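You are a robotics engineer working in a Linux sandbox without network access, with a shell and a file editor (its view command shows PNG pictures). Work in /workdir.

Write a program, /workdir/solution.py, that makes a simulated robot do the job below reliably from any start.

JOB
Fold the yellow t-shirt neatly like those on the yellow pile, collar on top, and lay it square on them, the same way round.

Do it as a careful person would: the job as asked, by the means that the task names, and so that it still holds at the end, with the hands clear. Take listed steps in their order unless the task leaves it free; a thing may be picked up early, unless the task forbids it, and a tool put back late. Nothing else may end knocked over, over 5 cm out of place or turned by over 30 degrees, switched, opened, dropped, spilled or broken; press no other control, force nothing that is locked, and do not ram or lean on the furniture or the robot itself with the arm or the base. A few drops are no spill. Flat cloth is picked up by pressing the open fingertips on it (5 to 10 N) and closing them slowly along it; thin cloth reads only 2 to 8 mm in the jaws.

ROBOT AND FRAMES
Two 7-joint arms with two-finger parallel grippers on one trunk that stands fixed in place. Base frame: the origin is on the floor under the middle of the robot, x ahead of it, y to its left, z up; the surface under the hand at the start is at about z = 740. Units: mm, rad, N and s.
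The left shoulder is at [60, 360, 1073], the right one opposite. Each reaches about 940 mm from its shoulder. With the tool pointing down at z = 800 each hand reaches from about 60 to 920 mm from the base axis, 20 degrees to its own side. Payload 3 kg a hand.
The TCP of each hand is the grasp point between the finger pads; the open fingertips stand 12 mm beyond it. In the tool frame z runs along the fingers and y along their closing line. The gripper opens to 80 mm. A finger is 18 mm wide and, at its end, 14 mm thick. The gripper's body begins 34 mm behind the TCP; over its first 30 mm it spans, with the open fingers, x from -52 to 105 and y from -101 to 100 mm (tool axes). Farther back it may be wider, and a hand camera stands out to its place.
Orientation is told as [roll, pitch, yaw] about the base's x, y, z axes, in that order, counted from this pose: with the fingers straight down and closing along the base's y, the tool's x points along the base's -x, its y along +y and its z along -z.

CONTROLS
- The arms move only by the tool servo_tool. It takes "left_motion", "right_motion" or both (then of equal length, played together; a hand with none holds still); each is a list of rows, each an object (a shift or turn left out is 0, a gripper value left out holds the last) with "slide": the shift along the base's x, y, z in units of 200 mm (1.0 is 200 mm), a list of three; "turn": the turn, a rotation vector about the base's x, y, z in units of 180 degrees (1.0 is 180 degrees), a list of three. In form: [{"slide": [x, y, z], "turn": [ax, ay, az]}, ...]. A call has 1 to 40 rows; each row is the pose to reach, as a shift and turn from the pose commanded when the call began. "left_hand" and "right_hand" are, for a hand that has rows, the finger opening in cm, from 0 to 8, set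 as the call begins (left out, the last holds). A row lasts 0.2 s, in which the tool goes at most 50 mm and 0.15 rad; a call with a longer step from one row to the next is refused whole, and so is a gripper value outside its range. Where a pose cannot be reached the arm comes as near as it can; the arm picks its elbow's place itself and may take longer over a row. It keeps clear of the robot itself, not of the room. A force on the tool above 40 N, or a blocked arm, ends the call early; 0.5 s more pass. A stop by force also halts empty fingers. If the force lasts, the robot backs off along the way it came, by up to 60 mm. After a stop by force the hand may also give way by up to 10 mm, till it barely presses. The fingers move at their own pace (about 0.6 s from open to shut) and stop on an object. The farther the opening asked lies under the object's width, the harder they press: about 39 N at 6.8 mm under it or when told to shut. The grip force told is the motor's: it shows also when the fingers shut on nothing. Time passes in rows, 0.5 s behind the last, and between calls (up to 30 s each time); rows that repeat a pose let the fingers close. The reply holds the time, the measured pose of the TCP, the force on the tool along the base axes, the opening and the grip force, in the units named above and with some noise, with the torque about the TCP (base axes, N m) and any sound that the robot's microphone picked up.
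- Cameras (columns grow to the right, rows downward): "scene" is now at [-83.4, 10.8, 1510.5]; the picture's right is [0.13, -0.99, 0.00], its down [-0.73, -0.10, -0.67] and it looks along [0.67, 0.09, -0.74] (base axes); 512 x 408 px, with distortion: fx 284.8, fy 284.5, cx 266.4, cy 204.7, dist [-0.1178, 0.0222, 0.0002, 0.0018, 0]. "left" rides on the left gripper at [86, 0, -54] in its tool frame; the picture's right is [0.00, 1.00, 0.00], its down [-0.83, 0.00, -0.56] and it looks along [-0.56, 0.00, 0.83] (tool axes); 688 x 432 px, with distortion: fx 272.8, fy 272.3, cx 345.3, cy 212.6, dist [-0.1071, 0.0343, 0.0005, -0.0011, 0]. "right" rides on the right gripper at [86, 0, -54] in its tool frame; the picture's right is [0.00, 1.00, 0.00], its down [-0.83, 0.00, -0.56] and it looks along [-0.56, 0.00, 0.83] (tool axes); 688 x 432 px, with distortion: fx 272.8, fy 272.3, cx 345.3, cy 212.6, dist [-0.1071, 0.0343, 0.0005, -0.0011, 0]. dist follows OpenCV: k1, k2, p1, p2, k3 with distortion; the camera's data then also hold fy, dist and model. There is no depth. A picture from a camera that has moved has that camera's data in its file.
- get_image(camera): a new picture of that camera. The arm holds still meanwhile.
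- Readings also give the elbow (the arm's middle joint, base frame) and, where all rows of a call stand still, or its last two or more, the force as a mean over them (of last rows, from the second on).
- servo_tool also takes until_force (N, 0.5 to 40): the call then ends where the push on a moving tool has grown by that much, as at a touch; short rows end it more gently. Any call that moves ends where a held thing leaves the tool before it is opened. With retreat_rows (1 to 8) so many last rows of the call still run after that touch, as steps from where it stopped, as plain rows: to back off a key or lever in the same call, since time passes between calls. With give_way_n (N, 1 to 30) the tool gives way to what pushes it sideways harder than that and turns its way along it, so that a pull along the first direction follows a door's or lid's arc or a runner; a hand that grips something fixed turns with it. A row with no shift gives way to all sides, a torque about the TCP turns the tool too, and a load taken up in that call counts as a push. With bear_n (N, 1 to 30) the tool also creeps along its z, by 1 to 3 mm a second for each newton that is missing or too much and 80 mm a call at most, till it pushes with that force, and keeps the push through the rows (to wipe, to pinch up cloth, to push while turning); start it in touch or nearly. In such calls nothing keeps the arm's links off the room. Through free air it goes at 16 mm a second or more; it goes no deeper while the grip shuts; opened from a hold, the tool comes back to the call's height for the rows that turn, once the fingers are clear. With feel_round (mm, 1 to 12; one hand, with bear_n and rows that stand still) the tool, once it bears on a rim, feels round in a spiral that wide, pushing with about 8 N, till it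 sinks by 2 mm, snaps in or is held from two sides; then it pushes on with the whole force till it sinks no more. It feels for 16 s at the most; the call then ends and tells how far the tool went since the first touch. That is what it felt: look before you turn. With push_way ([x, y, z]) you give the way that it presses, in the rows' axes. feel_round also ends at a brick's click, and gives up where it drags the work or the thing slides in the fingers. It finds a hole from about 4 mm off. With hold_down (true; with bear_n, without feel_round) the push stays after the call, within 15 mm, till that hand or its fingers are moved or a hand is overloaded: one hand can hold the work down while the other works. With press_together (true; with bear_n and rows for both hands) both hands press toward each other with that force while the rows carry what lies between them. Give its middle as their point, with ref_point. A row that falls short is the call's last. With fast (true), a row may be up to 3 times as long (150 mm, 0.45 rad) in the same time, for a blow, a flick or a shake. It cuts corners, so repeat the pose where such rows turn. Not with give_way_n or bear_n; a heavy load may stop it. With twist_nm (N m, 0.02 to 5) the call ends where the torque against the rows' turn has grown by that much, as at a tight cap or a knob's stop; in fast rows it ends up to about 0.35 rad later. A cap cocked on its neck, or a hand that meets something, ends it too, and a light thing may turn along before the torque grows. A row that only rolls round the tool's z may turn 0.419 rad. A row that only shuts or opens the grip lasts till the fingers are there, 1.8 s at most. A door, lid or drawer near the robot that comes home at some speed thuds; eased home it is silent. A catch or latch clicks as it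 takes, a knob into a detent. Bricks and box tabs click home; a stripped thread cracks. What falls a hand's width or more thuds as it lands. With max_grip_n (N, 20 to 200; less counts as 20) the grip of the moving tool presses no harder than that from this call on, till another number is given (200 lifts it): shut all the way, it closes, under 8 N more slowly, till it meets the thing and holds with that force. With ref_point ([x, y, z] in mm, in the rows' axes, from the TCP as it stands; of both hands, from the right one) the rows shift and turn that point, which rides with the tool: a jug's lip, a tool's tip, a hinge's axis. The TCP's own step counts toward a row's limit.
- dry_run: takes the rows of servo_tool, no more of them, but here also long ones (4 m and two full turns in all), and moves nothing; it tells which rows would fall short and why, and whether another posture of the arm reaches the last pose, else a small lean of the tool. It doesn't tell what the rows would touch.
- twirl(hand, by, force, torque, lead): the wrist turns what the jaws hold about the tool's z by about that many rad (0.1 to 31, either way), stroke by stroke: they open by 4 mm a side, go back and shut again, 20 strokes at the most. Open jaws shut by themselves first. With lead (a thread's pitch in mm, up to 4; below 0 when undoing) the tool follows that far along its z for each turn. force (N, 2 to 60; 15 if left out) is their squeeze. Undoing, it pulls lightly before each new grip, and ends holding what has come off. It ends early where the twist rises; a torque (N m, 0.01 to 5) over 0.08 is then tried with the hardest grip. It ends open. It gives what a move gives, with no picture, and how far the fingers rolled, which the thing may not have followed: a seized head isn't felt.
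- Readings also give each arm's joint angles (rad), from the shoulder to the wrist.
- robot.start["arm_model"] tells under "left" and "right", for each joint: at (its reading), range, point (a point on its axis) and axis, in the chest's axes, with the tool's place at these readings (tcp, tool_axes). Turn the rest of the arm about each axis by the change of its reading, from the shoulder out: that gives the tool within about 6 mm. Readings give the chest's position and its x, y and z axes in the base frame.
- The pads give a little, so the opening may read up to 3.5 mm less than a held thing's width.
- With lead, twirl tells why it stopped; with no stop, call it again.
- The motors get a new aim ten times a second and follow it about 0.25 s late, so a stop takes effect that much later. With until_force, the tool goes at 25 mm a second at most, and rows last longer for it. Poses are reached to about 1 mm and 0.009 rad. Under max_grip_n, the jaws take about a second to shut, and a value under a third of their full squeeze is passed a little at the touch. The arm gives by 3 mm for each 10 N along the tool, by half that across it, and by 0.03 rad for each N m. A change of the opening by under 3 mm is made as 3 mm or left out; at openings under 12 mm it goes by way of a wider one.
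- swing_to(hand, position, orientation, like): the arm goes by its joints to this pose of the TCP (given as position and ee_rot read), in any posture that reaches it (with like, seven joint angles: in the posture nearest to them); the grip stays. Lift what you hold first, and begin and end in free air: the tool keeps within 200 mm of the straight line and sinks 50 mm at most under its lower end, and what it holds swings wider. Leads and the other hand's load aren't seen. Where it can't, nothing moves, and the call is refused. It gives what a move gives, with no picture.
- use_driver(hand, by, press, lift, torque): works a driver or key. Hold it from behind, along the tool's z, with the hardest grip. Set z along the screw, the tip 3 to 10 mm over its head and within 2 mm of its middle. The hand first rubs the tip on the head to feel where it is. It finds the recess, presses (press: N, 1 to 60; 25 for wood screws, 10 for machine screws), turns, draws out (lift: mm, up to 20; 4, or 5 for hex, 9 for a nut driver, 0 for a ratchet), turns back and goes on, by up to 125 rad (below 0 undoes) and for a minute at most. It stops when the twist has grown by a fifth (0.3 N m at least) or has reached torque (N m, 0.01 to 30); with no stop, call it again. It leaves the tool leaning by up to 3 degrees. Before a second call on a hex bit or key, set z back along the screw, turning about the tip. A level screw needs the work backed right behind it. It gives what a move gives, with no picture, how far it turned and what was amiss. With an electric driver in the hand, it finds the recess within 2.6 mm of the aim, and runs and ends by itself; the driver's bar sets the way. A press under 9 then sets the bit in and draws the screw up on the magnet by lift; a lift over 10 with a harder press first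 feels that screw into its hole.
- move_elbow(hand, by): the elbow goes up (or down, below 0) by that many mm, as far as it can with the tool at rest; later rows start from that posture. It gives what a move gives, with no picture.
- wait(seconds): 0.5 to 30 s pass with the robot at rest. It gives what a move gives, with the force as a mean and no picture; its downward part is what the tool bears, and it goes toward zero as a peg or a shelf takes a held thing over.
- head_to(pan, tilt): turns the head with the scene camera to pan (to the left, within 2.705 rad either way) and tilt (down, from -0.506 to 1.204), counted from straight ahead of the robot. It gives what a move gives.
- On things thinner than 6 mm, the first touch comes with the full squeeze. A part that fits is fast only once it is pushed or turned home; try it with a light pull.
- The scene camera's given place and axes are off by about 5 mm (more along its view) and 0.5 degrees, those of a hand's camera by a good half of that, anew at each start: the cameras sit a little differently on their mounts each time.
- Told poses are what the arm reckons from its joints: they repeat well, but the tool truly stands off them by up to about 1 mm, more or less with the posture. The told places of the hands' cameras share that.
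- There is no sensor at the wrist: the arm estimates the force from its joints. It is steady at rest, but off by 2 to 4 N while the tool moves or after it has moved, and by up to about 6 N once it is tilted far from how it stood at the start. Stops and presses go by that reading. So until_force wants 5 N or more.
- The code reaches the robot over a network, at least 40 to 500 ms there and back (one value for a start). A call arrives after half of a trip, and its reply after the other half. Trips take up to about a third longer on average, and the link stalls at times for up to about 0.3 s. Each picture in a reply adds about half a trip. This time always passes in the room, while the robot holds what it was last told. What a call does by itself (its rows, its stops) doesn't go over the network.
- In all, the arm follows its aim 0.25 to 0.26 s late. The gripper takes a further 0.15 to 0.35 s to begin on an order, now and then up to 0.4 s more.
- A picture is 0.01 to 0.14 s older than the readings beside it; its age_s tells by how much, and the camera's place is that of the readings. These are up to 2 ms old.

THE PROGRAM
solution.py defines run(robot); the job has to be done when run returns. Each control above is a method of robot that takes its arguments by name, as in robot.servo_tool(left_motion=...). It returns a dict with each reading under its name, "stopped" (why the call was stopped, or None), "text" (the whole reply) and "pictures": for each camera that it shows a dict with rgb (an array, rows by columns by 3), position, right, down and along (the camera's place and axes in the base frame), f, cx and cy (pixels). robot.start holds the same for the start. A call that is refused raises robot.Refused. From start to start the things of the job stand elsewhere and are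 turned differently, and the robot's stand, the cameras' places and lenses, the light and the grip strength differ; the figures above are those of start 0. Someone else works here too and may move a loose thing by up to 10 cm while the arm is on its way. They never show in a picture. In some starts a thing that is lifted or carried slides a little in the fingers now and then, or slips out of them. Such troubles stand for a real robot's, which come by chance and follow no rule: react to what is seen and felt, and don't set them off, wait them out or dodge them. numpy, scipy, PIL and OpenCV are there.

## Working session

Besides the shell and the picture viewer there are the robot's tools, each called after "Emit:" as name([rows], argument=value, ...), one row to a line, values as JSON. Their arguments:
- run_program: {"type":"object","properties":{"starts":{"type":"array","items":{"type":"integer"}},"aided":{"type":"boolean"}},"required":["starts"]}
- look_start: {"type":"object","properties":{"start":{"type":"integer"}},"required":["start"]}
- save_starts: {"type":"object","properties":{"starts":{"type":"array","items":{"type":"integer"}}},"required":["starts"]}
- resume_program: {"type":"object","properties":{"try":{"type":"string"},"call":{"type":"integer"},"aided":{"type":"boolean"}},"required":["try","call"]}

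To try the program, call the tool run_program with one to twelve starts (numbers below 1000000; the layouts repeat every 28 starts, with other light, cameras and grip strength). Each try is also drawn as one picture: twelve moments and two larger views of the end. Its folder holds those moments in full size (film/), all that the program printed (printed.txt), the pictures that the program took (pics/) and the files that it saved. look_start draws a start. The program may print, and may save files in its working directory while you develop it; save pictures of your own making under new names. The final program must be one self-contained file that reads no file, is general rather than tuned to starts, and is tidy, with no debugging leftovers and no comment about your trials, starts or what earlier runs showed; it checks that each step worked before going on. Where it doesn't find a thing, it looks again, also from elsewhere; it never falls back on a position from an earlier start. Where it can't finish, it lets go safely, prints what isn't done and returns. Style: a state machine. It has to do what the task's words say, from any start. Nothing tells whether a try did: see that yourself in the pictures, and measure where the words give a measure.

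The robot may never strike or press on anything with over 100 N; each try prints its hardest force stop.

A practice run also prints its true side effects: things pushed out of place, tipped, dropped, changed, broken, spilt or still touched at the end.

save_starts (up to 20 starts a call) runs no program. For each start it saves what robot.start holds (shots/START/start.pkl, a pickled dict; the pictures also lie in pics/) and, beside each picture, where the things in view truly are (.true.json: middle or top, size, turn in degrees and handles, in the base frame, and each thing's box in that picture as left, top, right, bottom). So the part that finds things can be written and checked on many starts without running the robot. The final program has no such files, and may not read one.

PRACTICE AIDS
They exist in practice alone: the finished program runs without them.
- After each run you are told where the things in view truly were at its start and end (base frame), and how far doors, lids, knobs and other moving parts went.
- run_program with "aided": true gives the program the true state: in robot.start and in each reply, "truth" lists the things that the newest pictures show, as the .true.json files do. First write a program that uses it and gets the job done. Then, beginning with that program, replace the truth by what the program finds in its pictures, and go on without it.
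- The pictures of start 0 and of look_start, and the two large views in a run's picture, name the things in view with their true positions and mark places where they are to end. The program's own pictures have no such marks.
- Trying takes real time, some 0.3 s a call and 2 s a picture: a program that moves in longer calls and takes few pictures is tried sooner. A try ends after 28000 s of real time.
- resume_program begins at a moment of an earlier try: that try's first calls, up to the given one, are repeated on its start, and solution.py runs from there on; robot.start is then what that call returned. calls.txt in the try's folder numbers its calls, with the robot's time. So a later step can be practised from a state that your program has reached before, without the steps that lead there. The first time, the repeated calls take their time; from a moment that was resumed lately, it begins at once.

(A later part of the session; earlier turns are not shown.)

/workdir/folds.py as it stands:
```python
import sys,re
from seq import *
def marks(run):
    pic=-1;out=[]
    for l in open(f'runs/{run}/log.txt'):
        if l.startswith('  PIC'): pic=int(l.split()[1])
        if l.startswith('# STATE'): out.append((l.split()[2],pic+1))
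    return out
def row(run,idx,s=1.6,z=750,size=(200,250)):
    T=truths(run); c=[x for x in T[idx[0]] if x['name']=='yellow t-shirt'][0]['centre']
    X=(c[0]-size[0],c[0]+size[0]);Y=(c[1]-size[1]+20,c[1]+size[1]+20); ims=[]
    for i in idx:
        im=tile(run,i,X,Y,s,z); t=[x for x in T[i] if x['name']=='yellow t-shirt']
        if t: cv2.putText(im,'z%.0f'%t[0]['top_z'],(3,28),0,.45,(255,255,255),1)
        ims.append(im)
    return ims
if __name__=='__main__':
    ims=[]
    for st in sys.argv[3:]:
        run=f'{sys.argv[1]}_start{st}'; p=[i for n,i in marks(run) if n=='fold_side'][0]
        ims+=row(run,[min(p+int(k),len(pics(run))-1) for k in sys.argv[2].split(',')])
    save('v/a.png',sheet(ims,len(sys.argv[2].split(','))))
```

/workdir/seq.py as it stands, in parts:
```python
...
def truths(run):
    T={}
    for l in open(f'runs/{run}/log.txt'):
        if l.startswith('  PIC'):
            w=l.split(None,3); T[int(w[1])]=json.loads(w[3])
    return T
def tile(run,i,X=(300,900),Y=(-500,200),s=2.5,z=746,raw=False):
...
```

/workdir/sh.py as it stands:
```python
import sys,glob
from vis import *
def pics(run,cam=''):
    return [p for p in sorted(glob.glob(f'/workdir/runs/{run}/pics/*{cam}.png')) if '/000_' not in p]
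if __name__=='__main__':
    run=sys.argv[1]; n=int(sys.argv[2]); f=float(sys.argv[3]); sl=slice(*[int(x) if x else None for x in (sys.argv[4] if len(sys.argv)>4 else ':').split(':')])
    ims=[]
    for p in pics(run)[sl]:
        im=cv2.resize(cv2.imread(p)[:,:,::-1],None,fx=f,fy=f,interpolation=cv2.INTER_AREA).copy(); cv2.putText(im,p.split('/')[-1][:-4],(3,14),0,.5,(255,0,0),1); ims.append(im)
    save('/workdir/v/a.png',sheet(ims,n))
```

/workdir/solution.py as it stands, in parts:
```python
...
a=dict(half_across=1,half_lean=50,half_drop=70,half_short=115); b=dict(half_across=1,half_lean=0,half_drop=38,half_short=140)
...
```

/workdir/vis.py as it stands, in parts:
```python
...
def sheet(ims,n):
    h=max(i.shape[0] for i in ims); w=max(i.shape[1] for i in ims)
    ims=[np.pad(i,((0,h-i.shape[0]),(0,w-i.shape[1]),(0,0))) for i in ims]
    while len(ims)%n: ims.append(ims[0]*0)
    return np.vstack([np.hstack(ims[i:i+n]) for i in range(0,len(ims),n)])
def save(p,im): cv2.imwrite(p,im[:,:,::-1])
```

View /workdir/v/a.png

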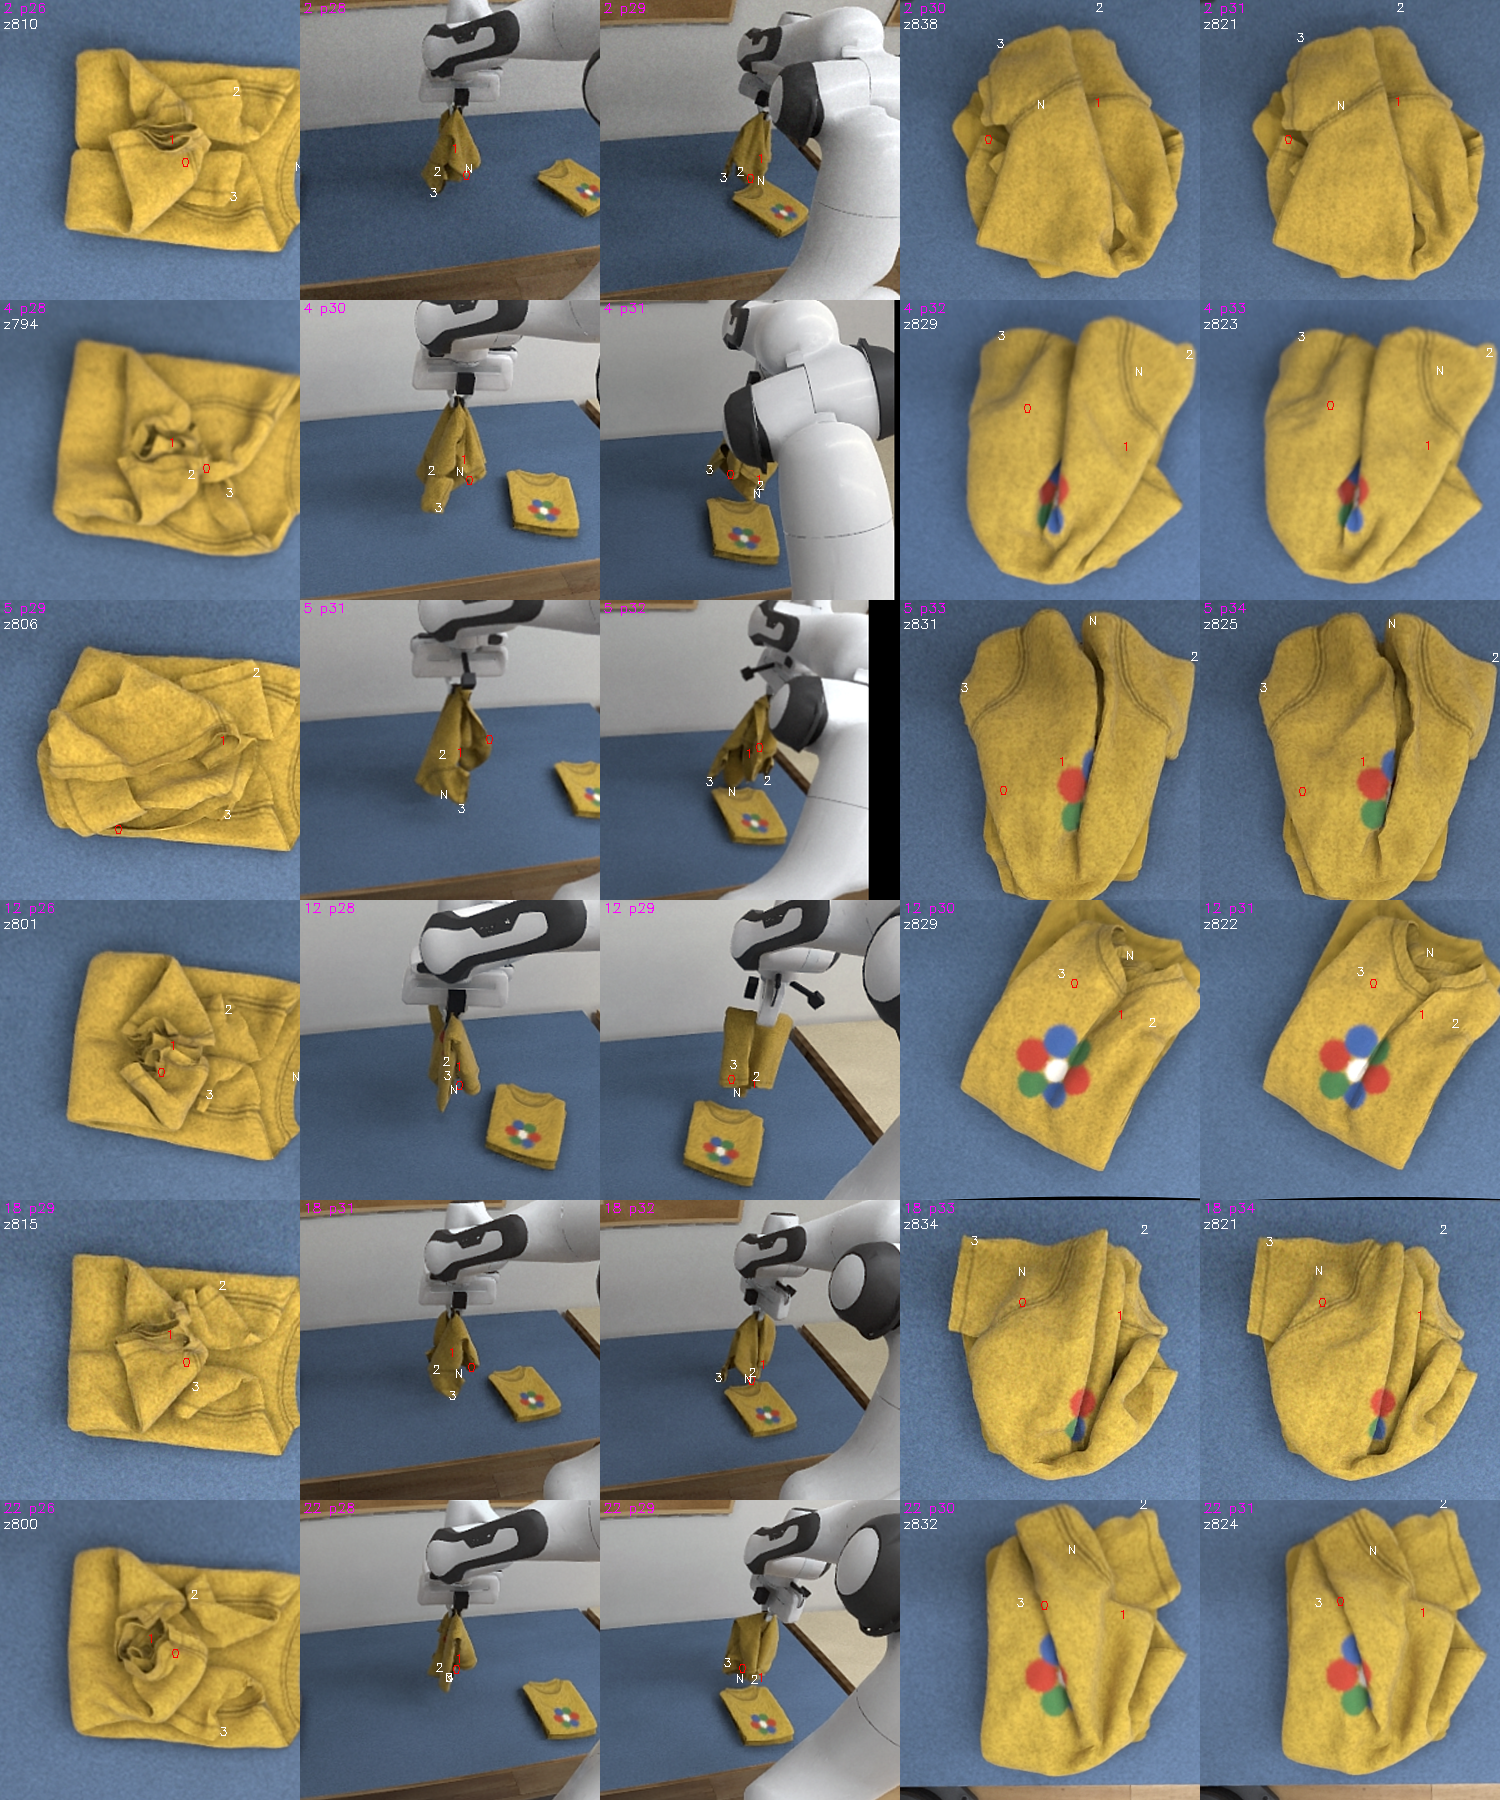

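```bash
cd /workdir && for r in 014_start2 014_start4 014_start5 014_start12 014_start18 014_start22 011_start9 011_start17; do echo == $r; awk '/STATE stack/{f=1} f' runs/$r/log.txt | grep -v "  PIC" | sed -E 's/real=[0-9]+ //; s/L\([^)]*\) g[0-9.]+ F\([^)]*\)//; s/ E .*//' | cut -c1-150 | head -22; done
```

```text
== 014_start2
# STATE stack
[120] t=270.6  right_hand=8.0 left_hand=8.0  R(543,-654,1072) g80.0 F(2,-0,-1)
[121] t=270.6 get_image camera=right  R(543,-654,1072) g80.0 F(2,-0,-1)
# pile Block(583,-654 a28.6 174x214 out1 fill0.94)
# pinch right [646. -65.] cost 3 yaw 174 pitch -2 end 119
[122] t=277.0  right_hand=5.6  R(646,-65,778) g56.0 F(-0,0,-0)
[123] t=278.3  bear_n=8  R(645,-67,765) g56.0 F(-1,1,-0)
[124] t=279.7  bear_n=8  R(645,-67,759) g55.2 F(-3,-0,9)
[125] t=285.2  bear_n=8 right_hand=0.0  R(645,-69,756) g6.9 F(-1,-1,8)
[126] t=288.7    R(628,-225,1060) g6.2 F(-0,1,-1)
[127] t=288.7 get_image camera=scene  R(628,-225,1060) g6.2 F(-0,1,-1)
[128] t=292.8    R(699,-591,1046) g6.1 F(1,0,0)
[129] t=292.8 get_image camera=scene  R(699,-591,1046) g6.1 F(1,0,0)
[130] t=297.4    R(478,-711,814) g6.1 F(4,-1,2)
[131] t=299.8  right_hand=4.0  R(461,-721,923) g39.8 F(2,-1,2)
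[132] t=304.1  right_hand=8.0 left_hand=8.0  R(556,-653,1033) g79.8 F(2,2,-2)
[133] t=304.1 get_image camera=right  R(556,-653,1033) g79.8 F(2,2,-2)
# result Block(590,-651 a27.7 199x238 out15 fill0.89)
[134] t=306.2  right_hand=2.4  R(510,-693,907) g23.7 F(1,1,1)
[135] t=314.8    R(610,-674,856) g23.7 F(2,1,1)
[136] t=321.0    R(652,-650,856) g23.7 F(2,0,-2)
[137] t=322.9  right_hand=8.0 left_hand=8.0  R(556,-654,1033) g79.8 F(-1,3,0)
== 014_start4
# STATE stack
[134] t=327.8  right_hand=8.0 left_hand=8.0  R(562,-537,1071) g79.5 F(1,-0,2)
[135] t=327.8 get_image camera=right  R(562,-537,1071) g79.5 F(1,-0,2)
# pile Block(603,-536 a-16.9 180x216 out1 fill0.94)
# pinch right [ 653. -101.] cost 3 yaw 171 pitch -2 end 73
[136] t=334.4  right_hand=5.6  R(654,-100,777) g55.7 F(-0,-1,2)
[137] t=336.0  bear_n=8  R(653,-101,770) g55.7 F(-0,-2,2)
[138] t=337.5  bear_n=8  R(653,-102,763) g55.7 F(-0,-3,3)
[139] t=339.0  bear_n=8  R(652,-104,760) g55.4 F(-2,-3,7)
[140] t=340.9  bear_n=8 right_hand=0.0  R(652,-104,757) g3.5 F(-2,-2,8)
[141] t=344.6    R(626,-272,1079) g3.5 F(-1,1,-1)
[142] t=344.6 get_image camera=scene  R(626,-272,1079) g3.5 F(-1,1,-1)
[143] t=349.1    R(730,-574,1058) g3.4 F(-0,-2,0)
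[144] t=349.1 get_image camera=scene  R(730,-574,1058) g3.4 F(-0,-2,0)
[145] t=350.8 move_elbow hand=right by=17.51982301413309  R(730,-574,1059) g3.4 F(-1,-0,-1)
[146] t=355.7    R(482,-498,813) g3.4 F(1,-1,2)
[147] t=358.4  right_hand=4.0  R(463,-492,923) g40.3 F(1,-1,0)
[148] t=361.5  right_hand=8.0 left_hand=8.0  R(576,-536,1032) g80.0 F(-1,-1,1)
[149] t=361.5 get_image camera=right  R(576,-536,1032) g80.0 F(-1,-1,1)
# result Block(603,-538 a-7.0 199x256 out12 fill0.91)
[150] t=363.3  right_hand=2.4  R(524,-512,907) g23.8 F(0,-1,2)
[151] t=372.1    R(606,-567,857) g23.8 F(-0,0,-0)
== 014_start5
# STATE stack
[129] t=317.7  right_hand=8.0 left_hand=8.0  R(544,-692,1073) g79.8 F(-0,-1,2)
[130] t=317.7 get_image camera=right  R(544,-692,1073) g79.8 F(-0,-1,2)
# pile Block(584,-692 a-6.6 179x216 out2 fill0.95)
# pinch right [631. -45.] cost 3 yaw -4 pitch -2 end -97
[131] t=323.5  right_hand=5.6  R(631,-44,778) g55.7 F(3,1,2)
[132] t=325.2  bear_n=8  R(631,-45,770) g55.7 F(2,2,3)
[133] t=327.0  bear_n=8  R(632,-46,765) g55.7 F(1,2,1)
[134] t=328.7  bear_n=8  R(632,-48,759) g55.7 F(-0,1,5)
[135] t=331.9  bear_n=8 right_hand=0.0  R(632,-48,756) g5.3 F(1,0,9)
[136] t=336.1    R(616,-233,1106) g5.3 F(2,0,-1)
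[137] t=336.1 get_image camera=scene  R(616,-233,1106) g5.3 F(2,0,-1)
[138] t=341.9    R(716,-707,1078) g5.3 F(0,2,1)
[139] t=341.9 get_image camera=scene  R(716,-707,1078) g5.3 F(0,2,1)
[140] t=347.9    R(450,-676,813) g5.3 F(2,-1,2)
[141] t=350.6  right_hand=4.0  R(430,-673,924) g40.2 F(1,1,-1)
[142] t=354.4  right_hand=8.0 left_hand=8.0  R(557,-692,1032) g80.0 F(-1,2,1)
[143] t=354.4 get_image camera=right  R(557,-692,1032) g80.0 F(-1,2,1)
# result Block(596,-691 a-5.4 187x285 out20 fill0.93)
[144] t=357.1  right_hand=2.4  R(502,-683,907) g23.7 F(-0,1,1)
[145] t=366.1    R(593,-722,856) g23.7 F(2,1,0)
[146] t=372.4    R(642,-729,858) g23.7 F(1,2,-1)
== 014_start12
# STATE stack
[119] t=268.1  right_hand=8.0 left_hand=8.0  R(421,-420,1072) g80.1 F(1,0,-1)
[120] t=268.1 get_image camera=right  R(421,-420,1072) g80.1 F(1,0,-1)
# pile Block(462,-420 a-29.7 181x216 out2 fill0.94)
# pinch right [566. -56.] cost 3 yaw 169 pitch -2 end 60
[121] t=269.9 move_elbow hand=right by=38.76529022606155  R(421,-420,1072) g80.1 F(1,1,0)
[122] t=275.7  right_hand=5.6  R(566,-57,777) g55.9 F(1,-0,-1)
[123] t=277.0  bear_n=8  R(566,-60,762) g55.9 F(3,-0,-1)
[124] t=278.4  bear_n=8  R(566,-59,760) g55.6 F(1,-2,7)
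[125] t=280.2  bear_n=8 right_hand=0.0  R(566,-61,757) g6.2 F(-0,-1,9)
[126] t=283.6    R(535,-213,1056) g6.0 F(-0,0,-1)
[127] t=283.6 get_image camera=scene  R(535,-213,1056) g6.0 F(-0,0,-1)
[128] t=288.1    R(578,-486,1042) g5.5 F(1,-1,-2)
[129] t=288.1 get_image camera=scene  R(578,-486,1042) g5.5 F(1,-1,-2)
[130] t=292.8    R(359,-361,813) g5.5 F(2,-1,-0)
[131] t=295.5  right_hand=4.0  R(342,-351,922) g39.5 F(1,0,-1)
[132] t=296.5 move_elbow hand=right by=35.61614226517463  R(342,-351,923) g39.5 F(0,1,-1)
[133] t=298.9  right_hand=8.0 left_hand=8.0  R(435,-420,1032) g79.6 F(1,0,-0)
[134] t=298.9 get_image camera=right  R(435,-420,1032) g79.6 F(1,0,-0)
# result Block(444,-412 a-29.7 171x239 out4 fill0.97)
[135] t=300.7  right_hand=2.4  R(390,-379,907) g24.2 F(0,0,-1)
[136] t=310.0    R(458,-451,856) g24.2 F(0,1,0)
== 014_start18
# STATE stack
[125] t=315.0  right_hand=8.0 left_hand=8.0  R(518,-472,1071) g80.0 F(1,-0,1)
[126] t=315.0 get_image camera=right  R(518,-472,1071) g80.0 F(1,-0,1)
# pile Block(559,-473 a9.0 173x211 out1 fill0.94)
# pinch right [636. -63.] cost 3 yaw 174 pitch -2 end 99
[127] t=322.0  right_hand=5.6  R(636,-63,777) g56.0 F(-1,-1,2)
[128] t=323.8  bear_n=8  R(636,-65,765) g56.0 F(-0,0,2)
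[129] t=325.4  bear_n=8  R(635,-66,759) g55.7 F(-3,-2,6)
[130] t=327.9  bear_n=8 right_hand=0.0  R(636,-67,755) g6.1 F(-1,-2,7)
[131] t=331.6    R(618,-223,1058) g5.9 F(1,-1,-1)
[132] t=331.6 get_image camera=scene  R(618,-223,1058) g5.9 F(1,-1,-1)
[133] t=335.8    R(688,-452,1045) g5.7 F(1,-1,1)
[134] t=335.8 get_image camera=scene  R(688,-452,1045) g5.7 F(1,-1,1)
[135] t=341.0    R(442,-491,813) g5.9 F(1,-0,-0)
[136] t=343.7  right_hand=4.0  R(422,-494,922) g39.7 F(-1,-1,-0)
[137] t=347.3  right_hand=8.0 left_hand=8.0  R(532,-473,1033) g79.8 F(-2,-0,1)
[138] t=347.3 get_image camera=right  R(532,-473,1033) g79.8 F(-2,-0,1)
# result Block(563,-484 a15.8 193x242 out8 fill0.88)
[139] t=349.9  right_hand=2.4  R(479,-486,908) g23.6 F(-1,-2,0)
[140] t=358.9    R(578,-500,856) g23.6 F(0,-0,0)
[141] t=365.6    R(626,-492,857) g23.6 F(1,-1,-0)
[142] t=367.6  right_hand=8.0 left_hand=8.0  R(533,-472,1033) g80.0 F(1,-1,2)
== 014_start22
# STATE stack
[125] t=317.2  right_hand=8.0 left_hand=8.0  R(381,-554,1072) g79.9 F(-1,0,2)
[126] t=317.2 get_image camera=right  R(381,-554,1072) g79.9 F(-1,0,2)
# pile Block(421,-554 a-0.3 174x213 out2 fill0.96)
# pinch right [570. -49.] cost 3 yaw 174 pitch -2 end 90
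[127] t=324.5  right_hand=5.6  R(570,-48,777) g56.0 F(0,1,1)
[128] t=326.1  bear_n=8  R(570,-50,770) g56.0 F(0,-0,2)
[129] t=327.8  bear_n=8  R(570,-51,765) g56.0 F(0,0,1)
[130] t=329.5  bear_n=8  R(570,-52,759) g56.0 F(2,1,4)
[131] t=332.4  bear_n=8 right_hand=0.0  R(570,-52,755) g4.6 F(1,-0,8)
[132] t=336.3    R(552,-216,1068) g4.2 F(0,-1,0)
[133] t=336.3 get_image camera=scene  R(552,-216,1068) g4.2 F(0,-1,0)
[134] t=341.0    R(553,-555,1052) g3.8 F(-1,1,0)
[135] t=341.0 get_image camera=scene  R(553,-555,1052) g3.8 F(-1,1,0)
[136] t=346.5    R(299,-553,812) g3.8 F(1,0,1)
[137] t=349.7  right_hand=4.0  R(278,-554,922) g39.8 F(1,-0,-0)
[138] t=353.1  right_hand=8.0 left_hand=8.0  R(395,-554,1032) g79.8 F(-1,0,0)
[139] t=353.1 get_image camera=right  R(395,-554,1032) g79.8 F(-1,0,0)
# result Block(416,-560 a-3.6 182x263 out12 fill0.90)
[140] t=355.9  right_hand=2.4  R(339,-553,908) g23.8 F(0,-0,1)
[141] t=364.8    R(435,-584,856) g23.8 F(-0,-1,1)
[142] t=371.5    R(484,-585,857) g23.8 F(0,1,-1)
== 011_start9
# STATE stack
[158] t=326.5  right_hand=8.0 left_hand=8.0  R(725,-633,1071) g80.0 F(-3,-0,1)
[159] t=326.5 get_image camera=right  R(725,-633,1071) g80.0 F(-3,-0,1)
# pile Block(766,-633 a30.8 173x213 out1 fill0.94)
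# pinch right [669. -98.] cost 3 yaw 173 pitch -2 end 121
[160] t=333.0  right_hand=5.6  R(669,-98,778) g56.0 F(-1,1,0)
[161] t=334.4  bear_n=8  R(669,-98,768) g56.0 F(-1,0,3)
[162] t=336.6  bear_n=8 right_hand=0.0  R(670,-97,765) g5.8 F(-2,-0,8)
[163] t=339.6    R(652,-238,1020) g5.5 F(0,-1,1)
[164] t=339.6 get_image camera=scene  R(652,-238,1020) g5.5 F(0,-1,1)
[165] t=343.9    R(878,-564,1016) g5.2 F(1,-1,2)
[166] t=343.9 get_image camera=scene  R(878,-564,1016) g5.2 F(1,-1,2)
[167] t=348.2    R(688,-680,810) g5.2 F(3,3,5)
[168] t=348.2 get_image camera=scene  R(688,-680,810) g5.2 F(3,3,5)
[169] t=351.8  right_hand=5.6  R(687,-681,918) g56.0 F(-2,-0,-1)
[170] t=355.9  right_hand=8.0 left_hand=8.0  R(734,-630,1032) g80.0 F(-2,0,0)
[171] t=355.9 get_image camera=right  R(734,-630,1032) g80.0 F(-2,0,0)
# result Block(767,-633 a31.4 169x211 out4 fill0.95)
== 011_start17
# STATE stack
[135] t=293.8  right_hand=8.0 left_hand=8.0  R(479,-540,1073) g80.0 F(1,-0,1)
[136] t=293.8 get_image camera=right  R(479,-540,1073) g80.0 F(1,-0,1)
# pile Block(520,-539 a28.5 175x216 out1 fill0.95)
# pinch right [ 604. -106.] cost 3 yaw 175 pitch -2 end 118
[137] t=300.4  right_hand=5.6  R(604,-105,777) g56.0 F(0,0,1)
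[138] t=301.8  bear_n=8  R(604,-106,770) g56.0 F(1,-1,1)
[139] t=307.5  bear_n=8 right_hand=0.0  R(604,-105,764) g5.2 F(-0,-1,8)
[140] t=311.1    R(587,-272,1066) g4.4 F(0,-0,-0)
[141] t=311.1 get_image camera=scene  R(587,-272,1066) g4.4 F(0,-0,-0)
[142] t=314.5    R(638,-475,1050) g4.4 F(1,1,-0)
[143] t=314.5 get_image camera=scene  R(638,-475,1050) g4.4 F(1,1,-0)
[144] t=319.2    R(437,-584,809) g4.8 F(3,1,0)
[145] t=319.2 get_image camera=scene  R(437,-584,809) g4.8 F(3,1,0)
[146] t=321.9  right_hand=5.6  R(437,-584,917) g55.6 F(1,-0,-1)
[147] t=326.0  right_hand=8.0 left_hand=8.0  R(493,-538,1033) g79.6 F(1,1,1)
[148] t=326.0 get_image camera=right  R(493,-538,1033) g79.6 F(1,1,1)
# result Block(521,-542 a28.3 178x211 out9 fill0.93)
# STATE return_basket
[149] t=328.0  left_hand=8.0 right_hand=8.0  R(520,-450,1130) g79.6 F(1,0,0)
[150] t=328.0 get_image camera=left  R(520,-450,1130) g79.6 F(1,0,0)
# basket [606. 393.] [260. 194.] 0.0
```

```bash
cd /workdir && python - <<'EOF'
from seq import *
for st in (2,4,12,18):
    T=truths(f'014_start{st}')
    for i in sorted(T):
        for t in T[i]:
            if t['name']!='yellow t-shirt' and 'basket' not in t['name'] and i in (0,1,max(T)-4,max(T)): print(st,i,json.dumps(t)[:300])
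T=truths('014_start12'); print(json.dumps(T[max(T)]))
EOF
cat runs/014_start12/printed.txt | head; which gcc g++ clang; nproc; python -c "import numba" 
```

```text
2 1 {"name": "folded yellow t-shirt", "centre": [592.0, -649.0, 771.0], "size": [189.0, 229.0, 21.0], "yaw": -62.0, "tilt": 0, "foot_top_z": [761.0, 782.0]}
2 1 {"name": "folded yellow t-shirt", "centre": [594.0, -661.0, 750.0], "size": [189.0, 229.0, 21.0], "yaw": -65.0, "tilt": 0, "foot_top_z": [738.0, 762.0]}
2 27 {"name": "folded yellow t-shirt", "centre": [592.0, -649.0, 771.0], "size": [189.0, 229.0, 21.0], "yaw": -62.0, "tilt": 0, "foot_top_z": [761.0, 782.0]}
2 27 {"name": "folded yellow t-shirt", "centre": [594.0, -661.0, 750.0], "size": [189.0, 229.0, 21.0], "yaw": -65.0, "tilt": 0, "foot_top_z": [738.0, 762.0]}
2 31 {"name": "folded yellow t-shirt", "centre": [592.0, -649.0, 771.0], "size": [189.0, 229.0, 21.0], "yaw": -62.0, "tilt": 0, "foot_top_z": [761.0, 782.0]}
2 31 {"name": "folded yellow t-shirt", "centre": [594.0, -661.0, 750.0], "size": [189.0, 229.0, 21.0], "yaw": -65.0, "tilt": 0, "foot_top_z": [738.0, 762.0]}
4 1 {"name": "folded yellow t-shirt", "centre": [613.0, -542.0, 771.0], "size": [189.0, 229.0, 21.0], "yaw": -107.0, "tilt": 0, "foot_top_z": [761.0, 782.0]}
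4 1 {"name": "folded yellow t-shirt", "centre": [608.0, -549.0, 750.0], "size": [189.0, 229.0, 21.0], "yaw": -110.0, "tilt": 0, "foot_top_z": [738.0, 762.0]}
4 29 {"name": "folded yellow t-shirt", "centre": [613.0, -542.0, 771.0], "size": [189.0, 229.0, 21.0], "yaw": -107.0, "tilt": 0, "foot_top_z": [761.0, 782.0]}
4 29 {"name": "folded yellow t-shirt", "centre": [608.0, -549.0, 750.0], "size": [189.0, 229.0, 21.0], "yaw": -110.0, "tilt": 0, "foot_top_z": [738.0, 762.0]}
4 33 {"name": "folded yellow t-shirt", "centre": [613.0, -541.0, 771.0], "size": [189.0, 229.0, 21.0], "yaw": -107.0, "tilt": 0, "foot_top_z": [761.0, 782.0]}
4 33 {"name": "folded yellow t-shirt", "centre": [608.0, -549.0, 750.0], "size": [189.0, 229.0, 21.0], "yaw": -110.0, "tilt": 0, "foot_top_z": [738.0, 762.0]}
12 0 {"name": "folded yellow t-shirt", "centre": [472.0, -418.0, 771.0], "size": [189.0, 229.0, 21.0], "yaw": -119.0, "tilt": 0, "foot_top_z": [761.0, 782.0]}
12 1 {"name": "folded yellow t-shirt", "centre": [472.0, -418.0, 771.0], "size": [189.0, 229.0, 21.0], "yaw": -119.0, "tilt": 0, "foot_top_z": [761.0, 782.0]}
12 1 {"name": "folded yellow t-shirt", "centre": [465.0, -420.0, 750.0], "size": [189.0, 229.0, 21.0], "yaw": -122.0, "tilt": 0, "foot_top_z": [738.0, 762.0]}
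12 27 {"name": "folded yellow t-shirt", "centre": [472.0, -418.0, 771.0], "size": [189.0, 229.0, 21.0], "yaw": -119.0, "tilt": 0, "foot_top_z": [761.0, 782.0]}
12 27 {"name": "folded yellow t-shirt", "centre": [465.0, -420.0, 750.0], "size": [189.0, 229.0, 21.0], "yaw": -122.0, "tilt": 0, "foot_top_z": [738.0, 762.0]}
12 31 {"name": "folded yellow t-shirt", "centre": [472.0, -418.0, 771.0], "size": [189.0, 229.0, 21.0], "yaw": -119.0, "tilt": 0, "foot_top_z": [761.0, 782.0]}
12 31 {"name": "folded yellow t-shirt", "centre": [465.0, -420.0, 750.0], "size": [189.0, 229.0, 21.0], "yaw": -122.0, "tilt": 0, "foot_top_z": [738.0, 762.0]}
18 1 {"name": "folded yellow t-shirt", "centre": [572.0, -474.0, 771.0], "size": [189.0, 229.0, 21.0], "yaw": -82.0, "tilt": 0, "foot_top_z": [761.0, 782.0]}
18 1 {"name": "folded yellow t-shirt", "centre": [574.0, -478.0, 750.0], "size": [189.0, 229.0, 21.0], "yaw": -84.0, "tilt": 0, "foot_top_z": [738.0, 762.0]}
18 30 {"name": "folded yellow t-shirt", "centre": [572.0, -474.0, 771.0], "size": [189.0, 229.0, 21.0], "yaw": -82.0, "tilt": 0, "foot_top_z": [761.0, 782.0]}
18 30 {"name": "folded yellow t-shirt", "centre": [574.0, -478.0, 750.0], "size": [189.0, 229.0, 21.0], "yaw": -84.0, "tilt": 0, "foot_top_z": [738.0, 762.0]}
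18 34 {"name": "folded yellow t-shirt", "centre": [572.0, -474.0, 771.0], "size": [189.0, 229.0, 21.0], "yaw": -82.0, "tilt": 0, "foot_top_z": [761.0, 782.0]}
18 34 {"name": "folded yellow t-shirt", "centre": [574.0, -478.0, 750.0], "size": [189.0, 229.0, 21.0], "yaw": -84.0, "tilt": 0, "foot_top_z": [738.0, 762.0]}
[{"name": "yellow t-shirt", "centre": [420.0, -401.0, 792.0], "corners": [[559.0, -404.0, 782.0], [385.0, -283.0, 773.0], [301.0, -431.0, 771.0], [474.0, -533.0, 785.0]], "top_z": 822.0, "own_corners": [[487.0, -404.0, 787.0], [456.0, -453.0, 784.0], [447.0, -486.0, 784.0], [499.0, -391.0, 786.0]], "lies_open": 0.25, "neck": [518.0, -460.0, 783.0]}, {"name": "folded yellow t-shirt", "centre": [472.0, -418.0, 771.0], "size": [189.0, 229.0, 21.0], "yaw": -119.0, "tilt": 0, "foot_top_z": [761.0, 782.0]}, {"name": "folded yellow t-shirt", "centre": [465.0, -420.0, 750.0], "size": [189.0, 229.0, 21.0], "yaw": -122.0, "tilt": 0, "foot_top_z": [738.0, 762.0]}, {"name": "felt basket", "centre": [539.0, 396.0, 770.0], "size": [190.0, 260.0, 60.0], "yaw": -90.0, "tilt": 0, "foot_top_z": [740.0, 800.0]}]
2which: no gcc in (/usr/local/sbin:/usr/local/bin:/usr/sbin:/usr/bin:/sbin:/bin)
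which: no g++ in (/usr/local/sbin:/usr/local/bin:/usr/sbin:/usr/bin:/sbin:/bin)
which: no clang in (/usr/local/sbin:/usr/local/bin:/usr/sbin:/usr/bin:/sbin:/bin)
Traceback (most recent call last):
  File "<string>", line 1, in <module>
    import numba
ModuleNotFoundError: No module named 'numba'
```

```bash
cd /workdir && cat > pilev2.py <<'EOF'
import sys
from folds import *
ims=[]
for run in sys.argv[1:]:
    p=[i for n,i in marks(run) if n=='stack'][0]; n=len(pics(run))
    ims+=row(run,[p-2],1.6,756,(240,240))
    ims+=row(run,[p-1],1.0,756,(150,150))
    T=truths(run)
    for i in (p+1,p+2):
        ims.append(cv2.resize(tile(run,i,(0,300),(0,300),1.0,raw=True),(300,300)))
    ims+=row(run,[min(p+4,n-1)],1.0,795,(150,150))
    print(json.dumps(T[min(p+4,n-1)][:2]))
save('v/a.png',sheet(ims,5))
EOF
python pilev2.py 011_start9 011_start17 014_start12 014_start22; grep -h "^# \(side\|edges\|strip\|packet\|near fold\|first\)" runs/011_start9/log.txt runs/011_start17/log.txt runs/014_start12/log.txt
```

```text
[{"name": "yellow t-shirt", "centre": [753.0, -643.0, 802.0], "corners": [[901.0, -651.0, 789.0], [845.0, -541.0, 786.0], [652.0, -616.0, 812.0], [713.0, -750.0, 806.0]], "top_z": 838.0, "own_corners": [[818.0, -584.0, 786.0], [796.0, -645.0, 790.0], [751.0, -579.0, 806.0], [809.0, -646.0, 809.0]], "lies_open": 0.23, "neck": [863.0, -593.0, 783.0]}, {"name": "folded yellow t-shirt", "centre": [772.0, -631.0, 771.0], "size": [189.0, 229.0, 21.0], "yaw": -60.0, "tilt": 0, "foot_top_z": [761.0, 782.0]}]
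[{"name": "yellow t-shirt", "centre": [527.0, -549.0, 802.0], "corners": [[607.0, -617.0, 778.0], [602.0, -445.0, 783.0], [427.0, -528.0, 794.0], [481.0, -645.0, 793.0]], "top_z": 837.0, "own_corners": [[596.0, -453.0, 786.0], [604.0, -557.0, 783.0], [607.0, -617.0, 778.0], [525.0, -482.0, 800.0]], "lies_open": 0.22, "neck": [578.0, -467.0, 814.0]}, {"name": "folded yellow t-shirt", "centre": [530.0, -538.0, 771.0], "size": [189.0, 229.0, 21.0], "yaw": -62.0, "tilt": 0, "foot_top_z": [761.0, 782.0]}]
[{"name": "yellow t-shirt", "centre": [420.0, -401.0, 792.0], "corners": [[559.0, -404.0, 782.0], [385.0, -283.0, 773.0], [301.0, -431.0, 771.0], [474.0, -533.0, 785.0]], "top_z": 822.0, "own_corners": [[487.0, -404.0, 787.0], [456.0, -453.0, 784.0], [447.0, -486.0, 784.0], [499.0, -391.0, 786.0]], "lies_open": 0.25, "neck": [518.0, -460.0, 783.0]}, {"name": "folded yellow t-shirt", "centre": [472.0, -418.0, 771.0], "size": [189.0, 229.0, 21.0], "yaw": -119.0, "tilt": 0, "foot_top_z": [761.0, 782.0]}]
[{"name": "yellow t-shirt", "centre": [404.0, -553.0, 795.0], "corners": [[517.0, -489.0, 783.0], [297.0, -467.0, 777.0], [315.0, -618.0, 790.0], [550.0, -638.0, 782.0]], "top_z": 824.0, "own_corners": [[453.0, -523.0, 791.0], [442.0, -606.0, 790.0], [551.0, -626.0, 784.0], [452.0, -501.0, 788.0]], "lies_open": 0.3, "neck": [504.0, -555.0, 783.0]}, {"name": "folded yellow t-shirt", "centre": [429.0, -556.0, 771.0], "size": [189.0, 229.0, 21.0], "yaw": -91.0, "tilt": 0, "foot_top_z": [761.0, 782.0]}]
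# side 1 [[194.0, 320.0], [140.0, 18.0]] [86. 70.]
# first fold at hem 67 at collar 86
# side -1 [[-222.0, 316.0], [-133.0, 50.0]] [91. 73.]
# strip Block(669,-112 a-96.8 152x390 out14 fill0.97)
# packet Block(659,-187 a-96.8 151x206 out2 fill0.95)
# side 1 [[185.0, 342.0], [148.0, 4.0]] [86. 70.]
# first fold at hem 53 at collar 52
# side -1 [[-173.0, 342.0], [-140.0, 18.0]] [112.  84.]
# strip Block(609,-50 a-96.2 133x419 out17 fill0.97)
# packet Block(594,-211 a-95.3 147x239 out12 fill0.88)
# side 1 [[143.0, 6.0], [184.0, 343.0]] [77. 92.]
# edges [150, 147, 197, 175, 91, 95, 95, 96]
# first fold at hem 93 at 320 95
# side -1 [[-137.0, 12.0], [-179.0, 348.0]] [71. 91.]
# edges [84, 92, 96, 98, 80, 83, 83, 81]
# strip Block(562,-63 a-98.3 177x432 out6 fill0.98)
# packet Block(547,-156 a-100.9 179x231 out2 fill0.96) collar half 236
```

View /workdir/v/a.png

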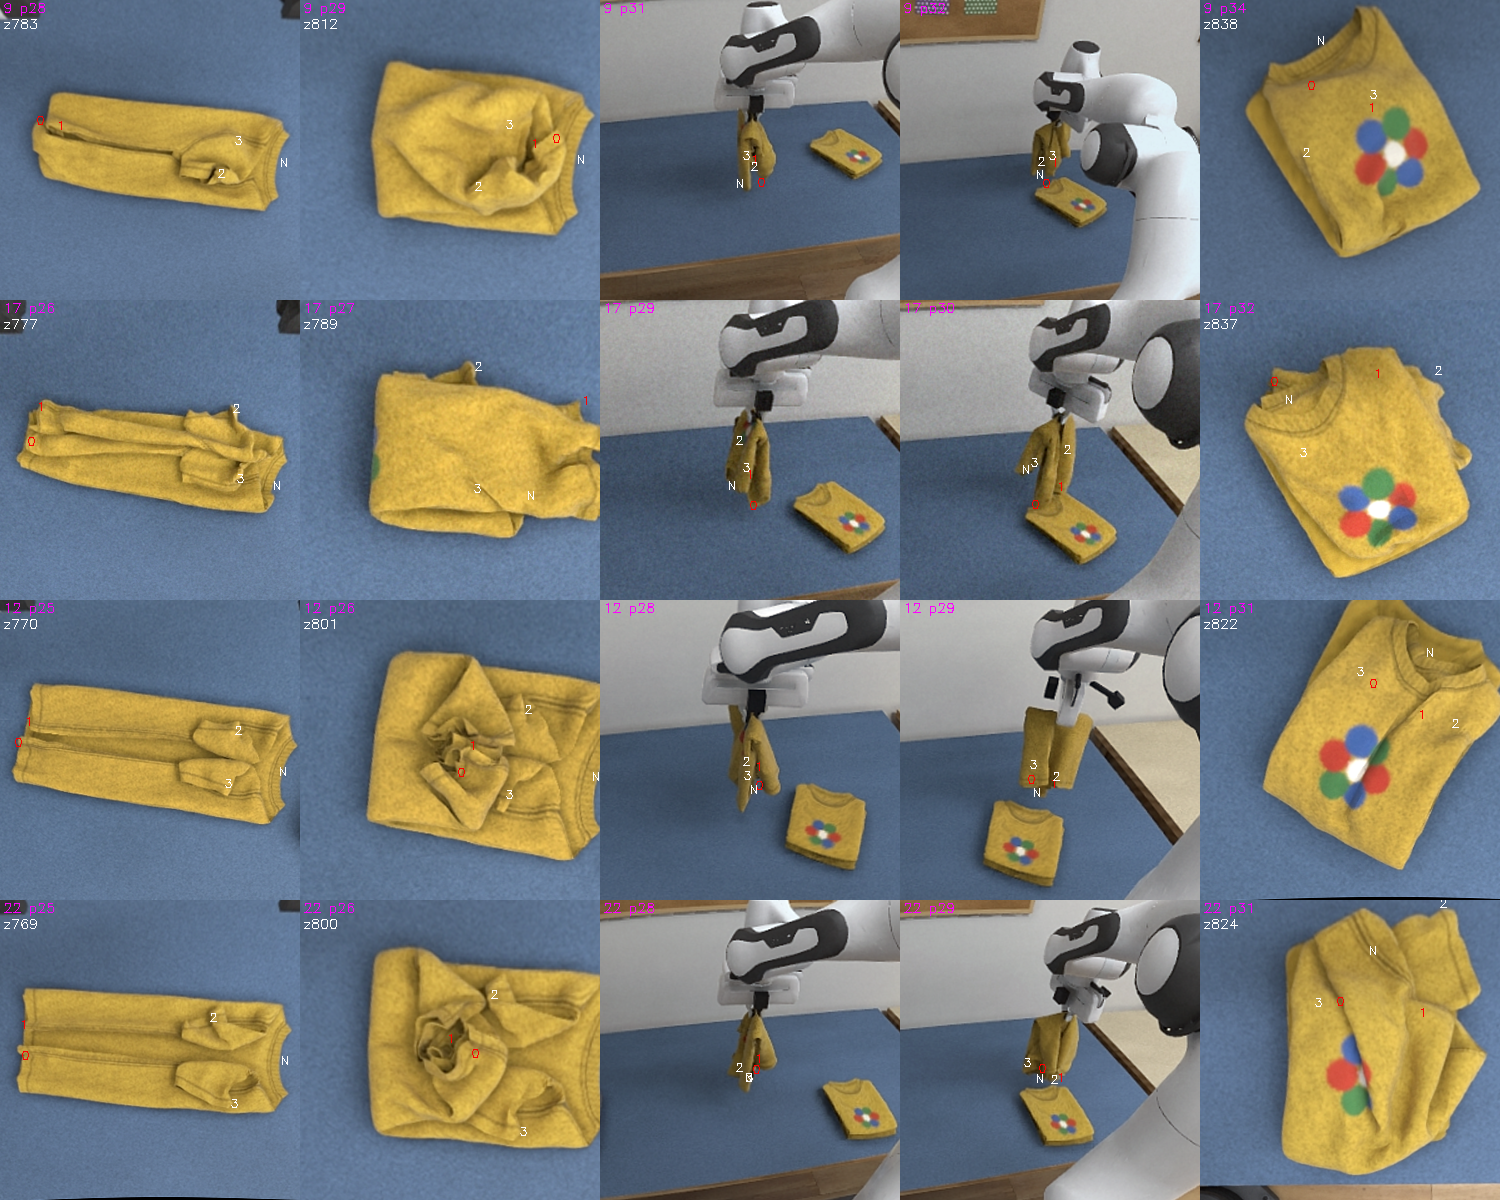

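```bash
cd /workdir && for r in 011_start9 011_start17 014_start5 014_start12 014_start2; do echo == $r; awk '/STATE fold_in_half/{f=1} /STATE stack/{f=0} f' runs/$r/log.txt | grep -v "  PIC" | sed -E 's/real=[0-9]+ //; s/L\([^)]*\) g[0-9.]+ F\([^)]*\)//; s/ E .*//' | cut -c1-150 | head -22; python - <<EOF
from folds import *
run='$r'; p=[i for n,i in marks(run) if n=='stack'][0]; T=truths(run)
for i in (p-2,p-1):
    t=[x for x in T[i] if x['name']=='yellow t-shirt'][0]; print(t['own_corners'],t['neck'],t['corners'])
EOF
done; grep -n "def fold_in_half" -A22 shirt_011.py
```

```text
== 011_start9
# STATE fold_in_half
# pinch right [691.  70.] cost 3 yaw -7 pitch -2 end -7
[150] t=308.4  right_hand=5.0  R(691,70,766) g49.6 F(-0,1,4)
[151] t=309.8  bear_n=8  R(691,70,760) g49.6 F(-0,-1,4)
[152] t=312.2  bear_n=8 right_hand=0.0  R(692,71,759) g7.2 F(-1,-0,8)
[153] t=316.8    R(653,-240,774) g7.0 F(1,0,3)
[154] t=319.2  right_hand=4.4  R(653,-240,883) g44.1 F(0,1,0)
[155] t=321.7 swing_to hand=left position=[519.7, 260.2, 1129.7] orientation=[0.004, 0.002, -0.347] like=[-0.6723788258502115, -0.3924953651672056, 0.
[156] t=323.3  right_hand=8.0 left_hand=8.0  R(630,-209,1033) g80.0 F(-1,-0,-1)
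[157] t=323.3 get_image camera=right  R(630,-209,1033) g80.0 F(-1,-0,-1)
# packet Block(659,-187 a-96.8 151x206 out2 fill0.95)
[[714.0, 81.0, 751.0], [706.0, 48.0, 765.0], [629.0, -209.0, 781.0], [683.0, -236.0, 754.0]] [647.0, -307.0, 742.0] [[758.0, 64.0, 748.0], [629.0, 79.0, 750.0], [569.0, -286.0, 745.0], [716.0, -315.0, 745.0]]
[[671.0, -264.0, 778.0], [666.0, -243.0, 758.0], [623.0, -186.0, 763.0], [685.0, -217.0, 748.0]] [650.0, -288.0, 742.0] [[745.0, -99.0, 756.0], [595.0, -87.0, 751.0], [573.0, -268.0, 747.0], [719.0, -296.0, 746.0]]
== 011_start17
# STATE fold_in_half
# pinch right [630. 142.] cost 3 yaw 84 pitch -2 end 84
[127] t=273.8  right_hand=5.0  R(630,142,766) g50.0 F(0,1,1)
[128] t=275.3  bear_n=8  R(631,142,758) g50.0 F(2,-1,6)
[129] t=277.6  bear_n=8 right_hand=0.0  R(631,143,758) g9.6 F(2,0,8)
[130] t=282.2    R(592,-214,775) g9.2 F(1,2,6)
[131] t=285.2  right_hand=4.4  R(590,-214,882) g44.4 F(1,0,-1)
[132] t=287.5 swing_to hand=left position=[519.9, 259.6, 1130.2] orientation=[0.0, -0.003, -0.346] like=[-0.669685998850639, -0.39335272497554774, 0.7
[133] t=290.6  right_hand=8.0 left_hand=8.0  R(571,-154,1031) g80.0 F(0,-1,1)
[134] t=290.6 get_image camera=right  R(571,-154,1031) g80.0 F(0,-1,1)
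# packet Block(594,-211 a-95.3 147x239 out12 fill0.88)
[[628.0, 145.0, 752.0], [683.0, 128.0, 757.0], [681.0, -184.0, 759.0], [568.0, -190.0, 762.0]] [557.0, -247.0, 742.0] [[680.0, 150.0, 745.0], [601.0, 169.0, 746.0], [521.0, -233.0, 750.0], [639.0, -253.0, 751.0]]
[[573.0, -341.0, 745.0], [652.0, -303.0, 743.0], [686.0, -195.0, 754.0], [564.0, -194.0, 751.0]] [557.0, -247.0, 742.0] [[681.0, -114.0, 763.0], [541.0, -92.0, 760.0], [541.0, -324.0, 749.0], [660.0, -301.0, 748.0]]
== 014_start5
# STATE fold_in_half
# pinch right [648. 121.] cost 3 yaw 176 pitch -2 end 176
[121] t=294.0  right_hand=5.0  R(648,121,766) g49.9 F(-1,1,2)
[122] t=295.7  bear_n=8  R(648,120,760) g49.9 F(0,2,2)
[123] t=297.5  bear_n=8  R(648,120,758) g49.7 F(-2,1,8)
[124] t=299.8  bear_n=8 right_hand=0.0  R(648,119,755) g1.8 F(-1,-0,8)
# lean right 35
[125] t=304.7    R(619,-245,791) g1.6 F(4,4,-0)
[126] t=307.5  right_hand=4.4  R(617,-265,900) g43.7 F(3,2,-1)
[127] t=313.4  right_hand=8.0 left_hand=8.0  R(596,-191,1032) g79.8 F(1,0,1)
[128] t=313.4 get_image camera=right  R(596,-191,1032) g79.8 F(1,0,1)
# packet Block(622,-164 a-94.0 183x267 out8 fill0.95) collar half 269
[[627.0, 130.0, 761.0], [667.0, 111.0, 756.0], [701.0, -236.0, 755.0], [557.0, -207.0, 749.0]] [606.0, -290.0, 742.0] [[726.0, 122.0, 753.0], [568.0, 141.0, 752.0], [522.0, -271.0, 747.0], [704.0, -294.0, 748.0]]
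[[542.0, -99.0, 768.0], [631.0, -204.0, 774.0], [699.0, -237.0, 756.0], [557.0, -208.0, 750.0]] [606.0, -290.0, 742.0] [[722.0, -70.0, 757.0], [545.0, -42.0, 763.0], [522.0, -271.0, 747.0], [704.0, -294.0, 748.0]]
== 014_start12
# STATE fold_in_half
# pinch right [590. 129.] cost 3 yaw 82 pitch -2 end 82
[112] t=248.8  right_hand=5.6  R(591,129,764) g55.9 F(1,1,0)
[113] t=250.2  bear_n=8  R(592,130,757) g55.9 F(-2,-2,7)
[114] t=255.8  bear_n=8 right_hand=0.0  R(592,130,757) g8.3 F(0,1,8)
# lean right 0
[115] t=260.4    R(550,-139,773) g8.1 F(2,2,0)
[116] t=262.8  right_hand=4.4  R(547,-158,882) g43.9 F(2,1,-2)
[117] t=265.8  right_hand=8.0 left_hand=8.0  R(520,-169,1033) g80.1 F(1,0,-2)
[118] t=265.8 get_image camera=right  R(520,-169,1033) g80.1 F(1,0,-2)
# packet Block(547,-156 a-100.9 179x231 out2 fill0.96) collar half 236
[[573.0, 157.0, 760.0], [606.0, 139.0, 753.0], [592.0, -196.0, 749.0], [508.0, -179.0, 750.0]] [527.0, -266.0, 742.0] [[675.0, 135.0, 743.0], [515.0, 166.0, 744.0], [448.0, -242.0, 754.0], [614.0, -278.0, 743.0]]
[[530.0, -127.0, 792.0], [557.0, -139.0, 793.0], [593.0, -194.0, 749.0], [508.0, -175.0, 751.0]] [526.0, -261.0, 742.0] [[652.0, -60.0, 747.0], [483.0, -32.0, 754.0], [446.0, -236.0, 753.0], [618.0, -272.0, 752.0]]
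== 014_start2
# STATE fold_in_half
# pinch right [659. 116.] cost 3 yaw 85 pitch -2 end 85
[113] t=253.6  right_hand=5.6  R(659,116,765) g55.8 F(-0,1,-1)
[114] t=255.0  bear_n=8  R(660,116,757) g55.8 F(-2,1,8)
[115] t=257.1  bear_n=8 right_hand=0.0  R(661,116,757) g5.3 F(2,1,7)
# lean right 47
[116] t=261.5    R(635,-171,805) g5.1 F(1,2,-1)
[117] t=264.1  right_hand=4.4  R(633,-192,915) g44.2 F(5,4,1)
[118] t=267.4  right_hand=8.0 left_hand=8.0  R(608,-180,1033) g80.0 F(0,2,1)
[119] t=267.4 get_image camera=right  R(608,-180,1033) g80.0 F(0,2,1)
# packet Block(635,-167 a-95.9 181x234 out3 fill0.96) collar half 236
[[629.0, 137.0, 759.0], [698.0, 102.0, 749.0], [697.0, -215.0, 749.0], [592.0, -212.0, 752.0]] [623.0, -278.0, 742.0] [[733.0, 130.0, 761.0], [575.0, 145.0, 743.0], [540.0, -264.0, 749.0], [709.0, -287.0, 745.0]]
[[626.0, -162.0, 805.0], [649.0, -149.0, 772.0], [697.0, -213.0, 750.0], [592.0, -210.0, 753.0]] [622.0, -275.0, 742.0] [[725.0, -57.0, 763.0], [564.0, -42.0, 755.0], [539.0, -260.0, 749.0], [709.0, -284.0, 746.0]]
931:    def fold_in_half(self):
932-        strip, hand = self.strip, "right"
933-        if P["half_across"]:
934-            depth, closing, grip = 16, strip.angle + 90, 16
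935-        else:
936-            depth, closing, grip = 12, strip.angle, 12 + P["half_open"] / 2
937-        end = strip.world([0, strip.length - P["half_short"] - grip])
938-        pinch = self.plan_pinch(hand, strip.world([0, depth]), closing, end=end)
939-        self.pinch({hand: pinch}, P["half_open"], thickness=10)
940-        self.swing_over({hand: strip.middle}, {hand: at(end, TABLE + 38)}, {hand: pinch.end_yaw})
941-        self.let_go([hand], 44)
942-        shot = self.look(hand, strip.world([0, 0.75 * strip.length]), 360)
943-        self.packet = Block(self.shirt_in(shot.plan(TABLE + 16)), strip.angle)
944-        note("packet", self.packet)
945-        return self.stack
946-
947-    def stack(self):
948-        arms, packet, hand = self.arms, self.packet, "right"
949-        self.pile = pile = self.measure_pile(self.look(hand, self.pile.middle, 400), self.pile.middle)
950-        note("pile", pile)
951-        depth = P["carry_depth"]
952-        pinch = self.plan_pinch(hand, packet.world([0, depth]), packet.angle, 3.0,
953-                                pile.world([0, depth]), wrap(pile.angle - packet.angle + 180))
```

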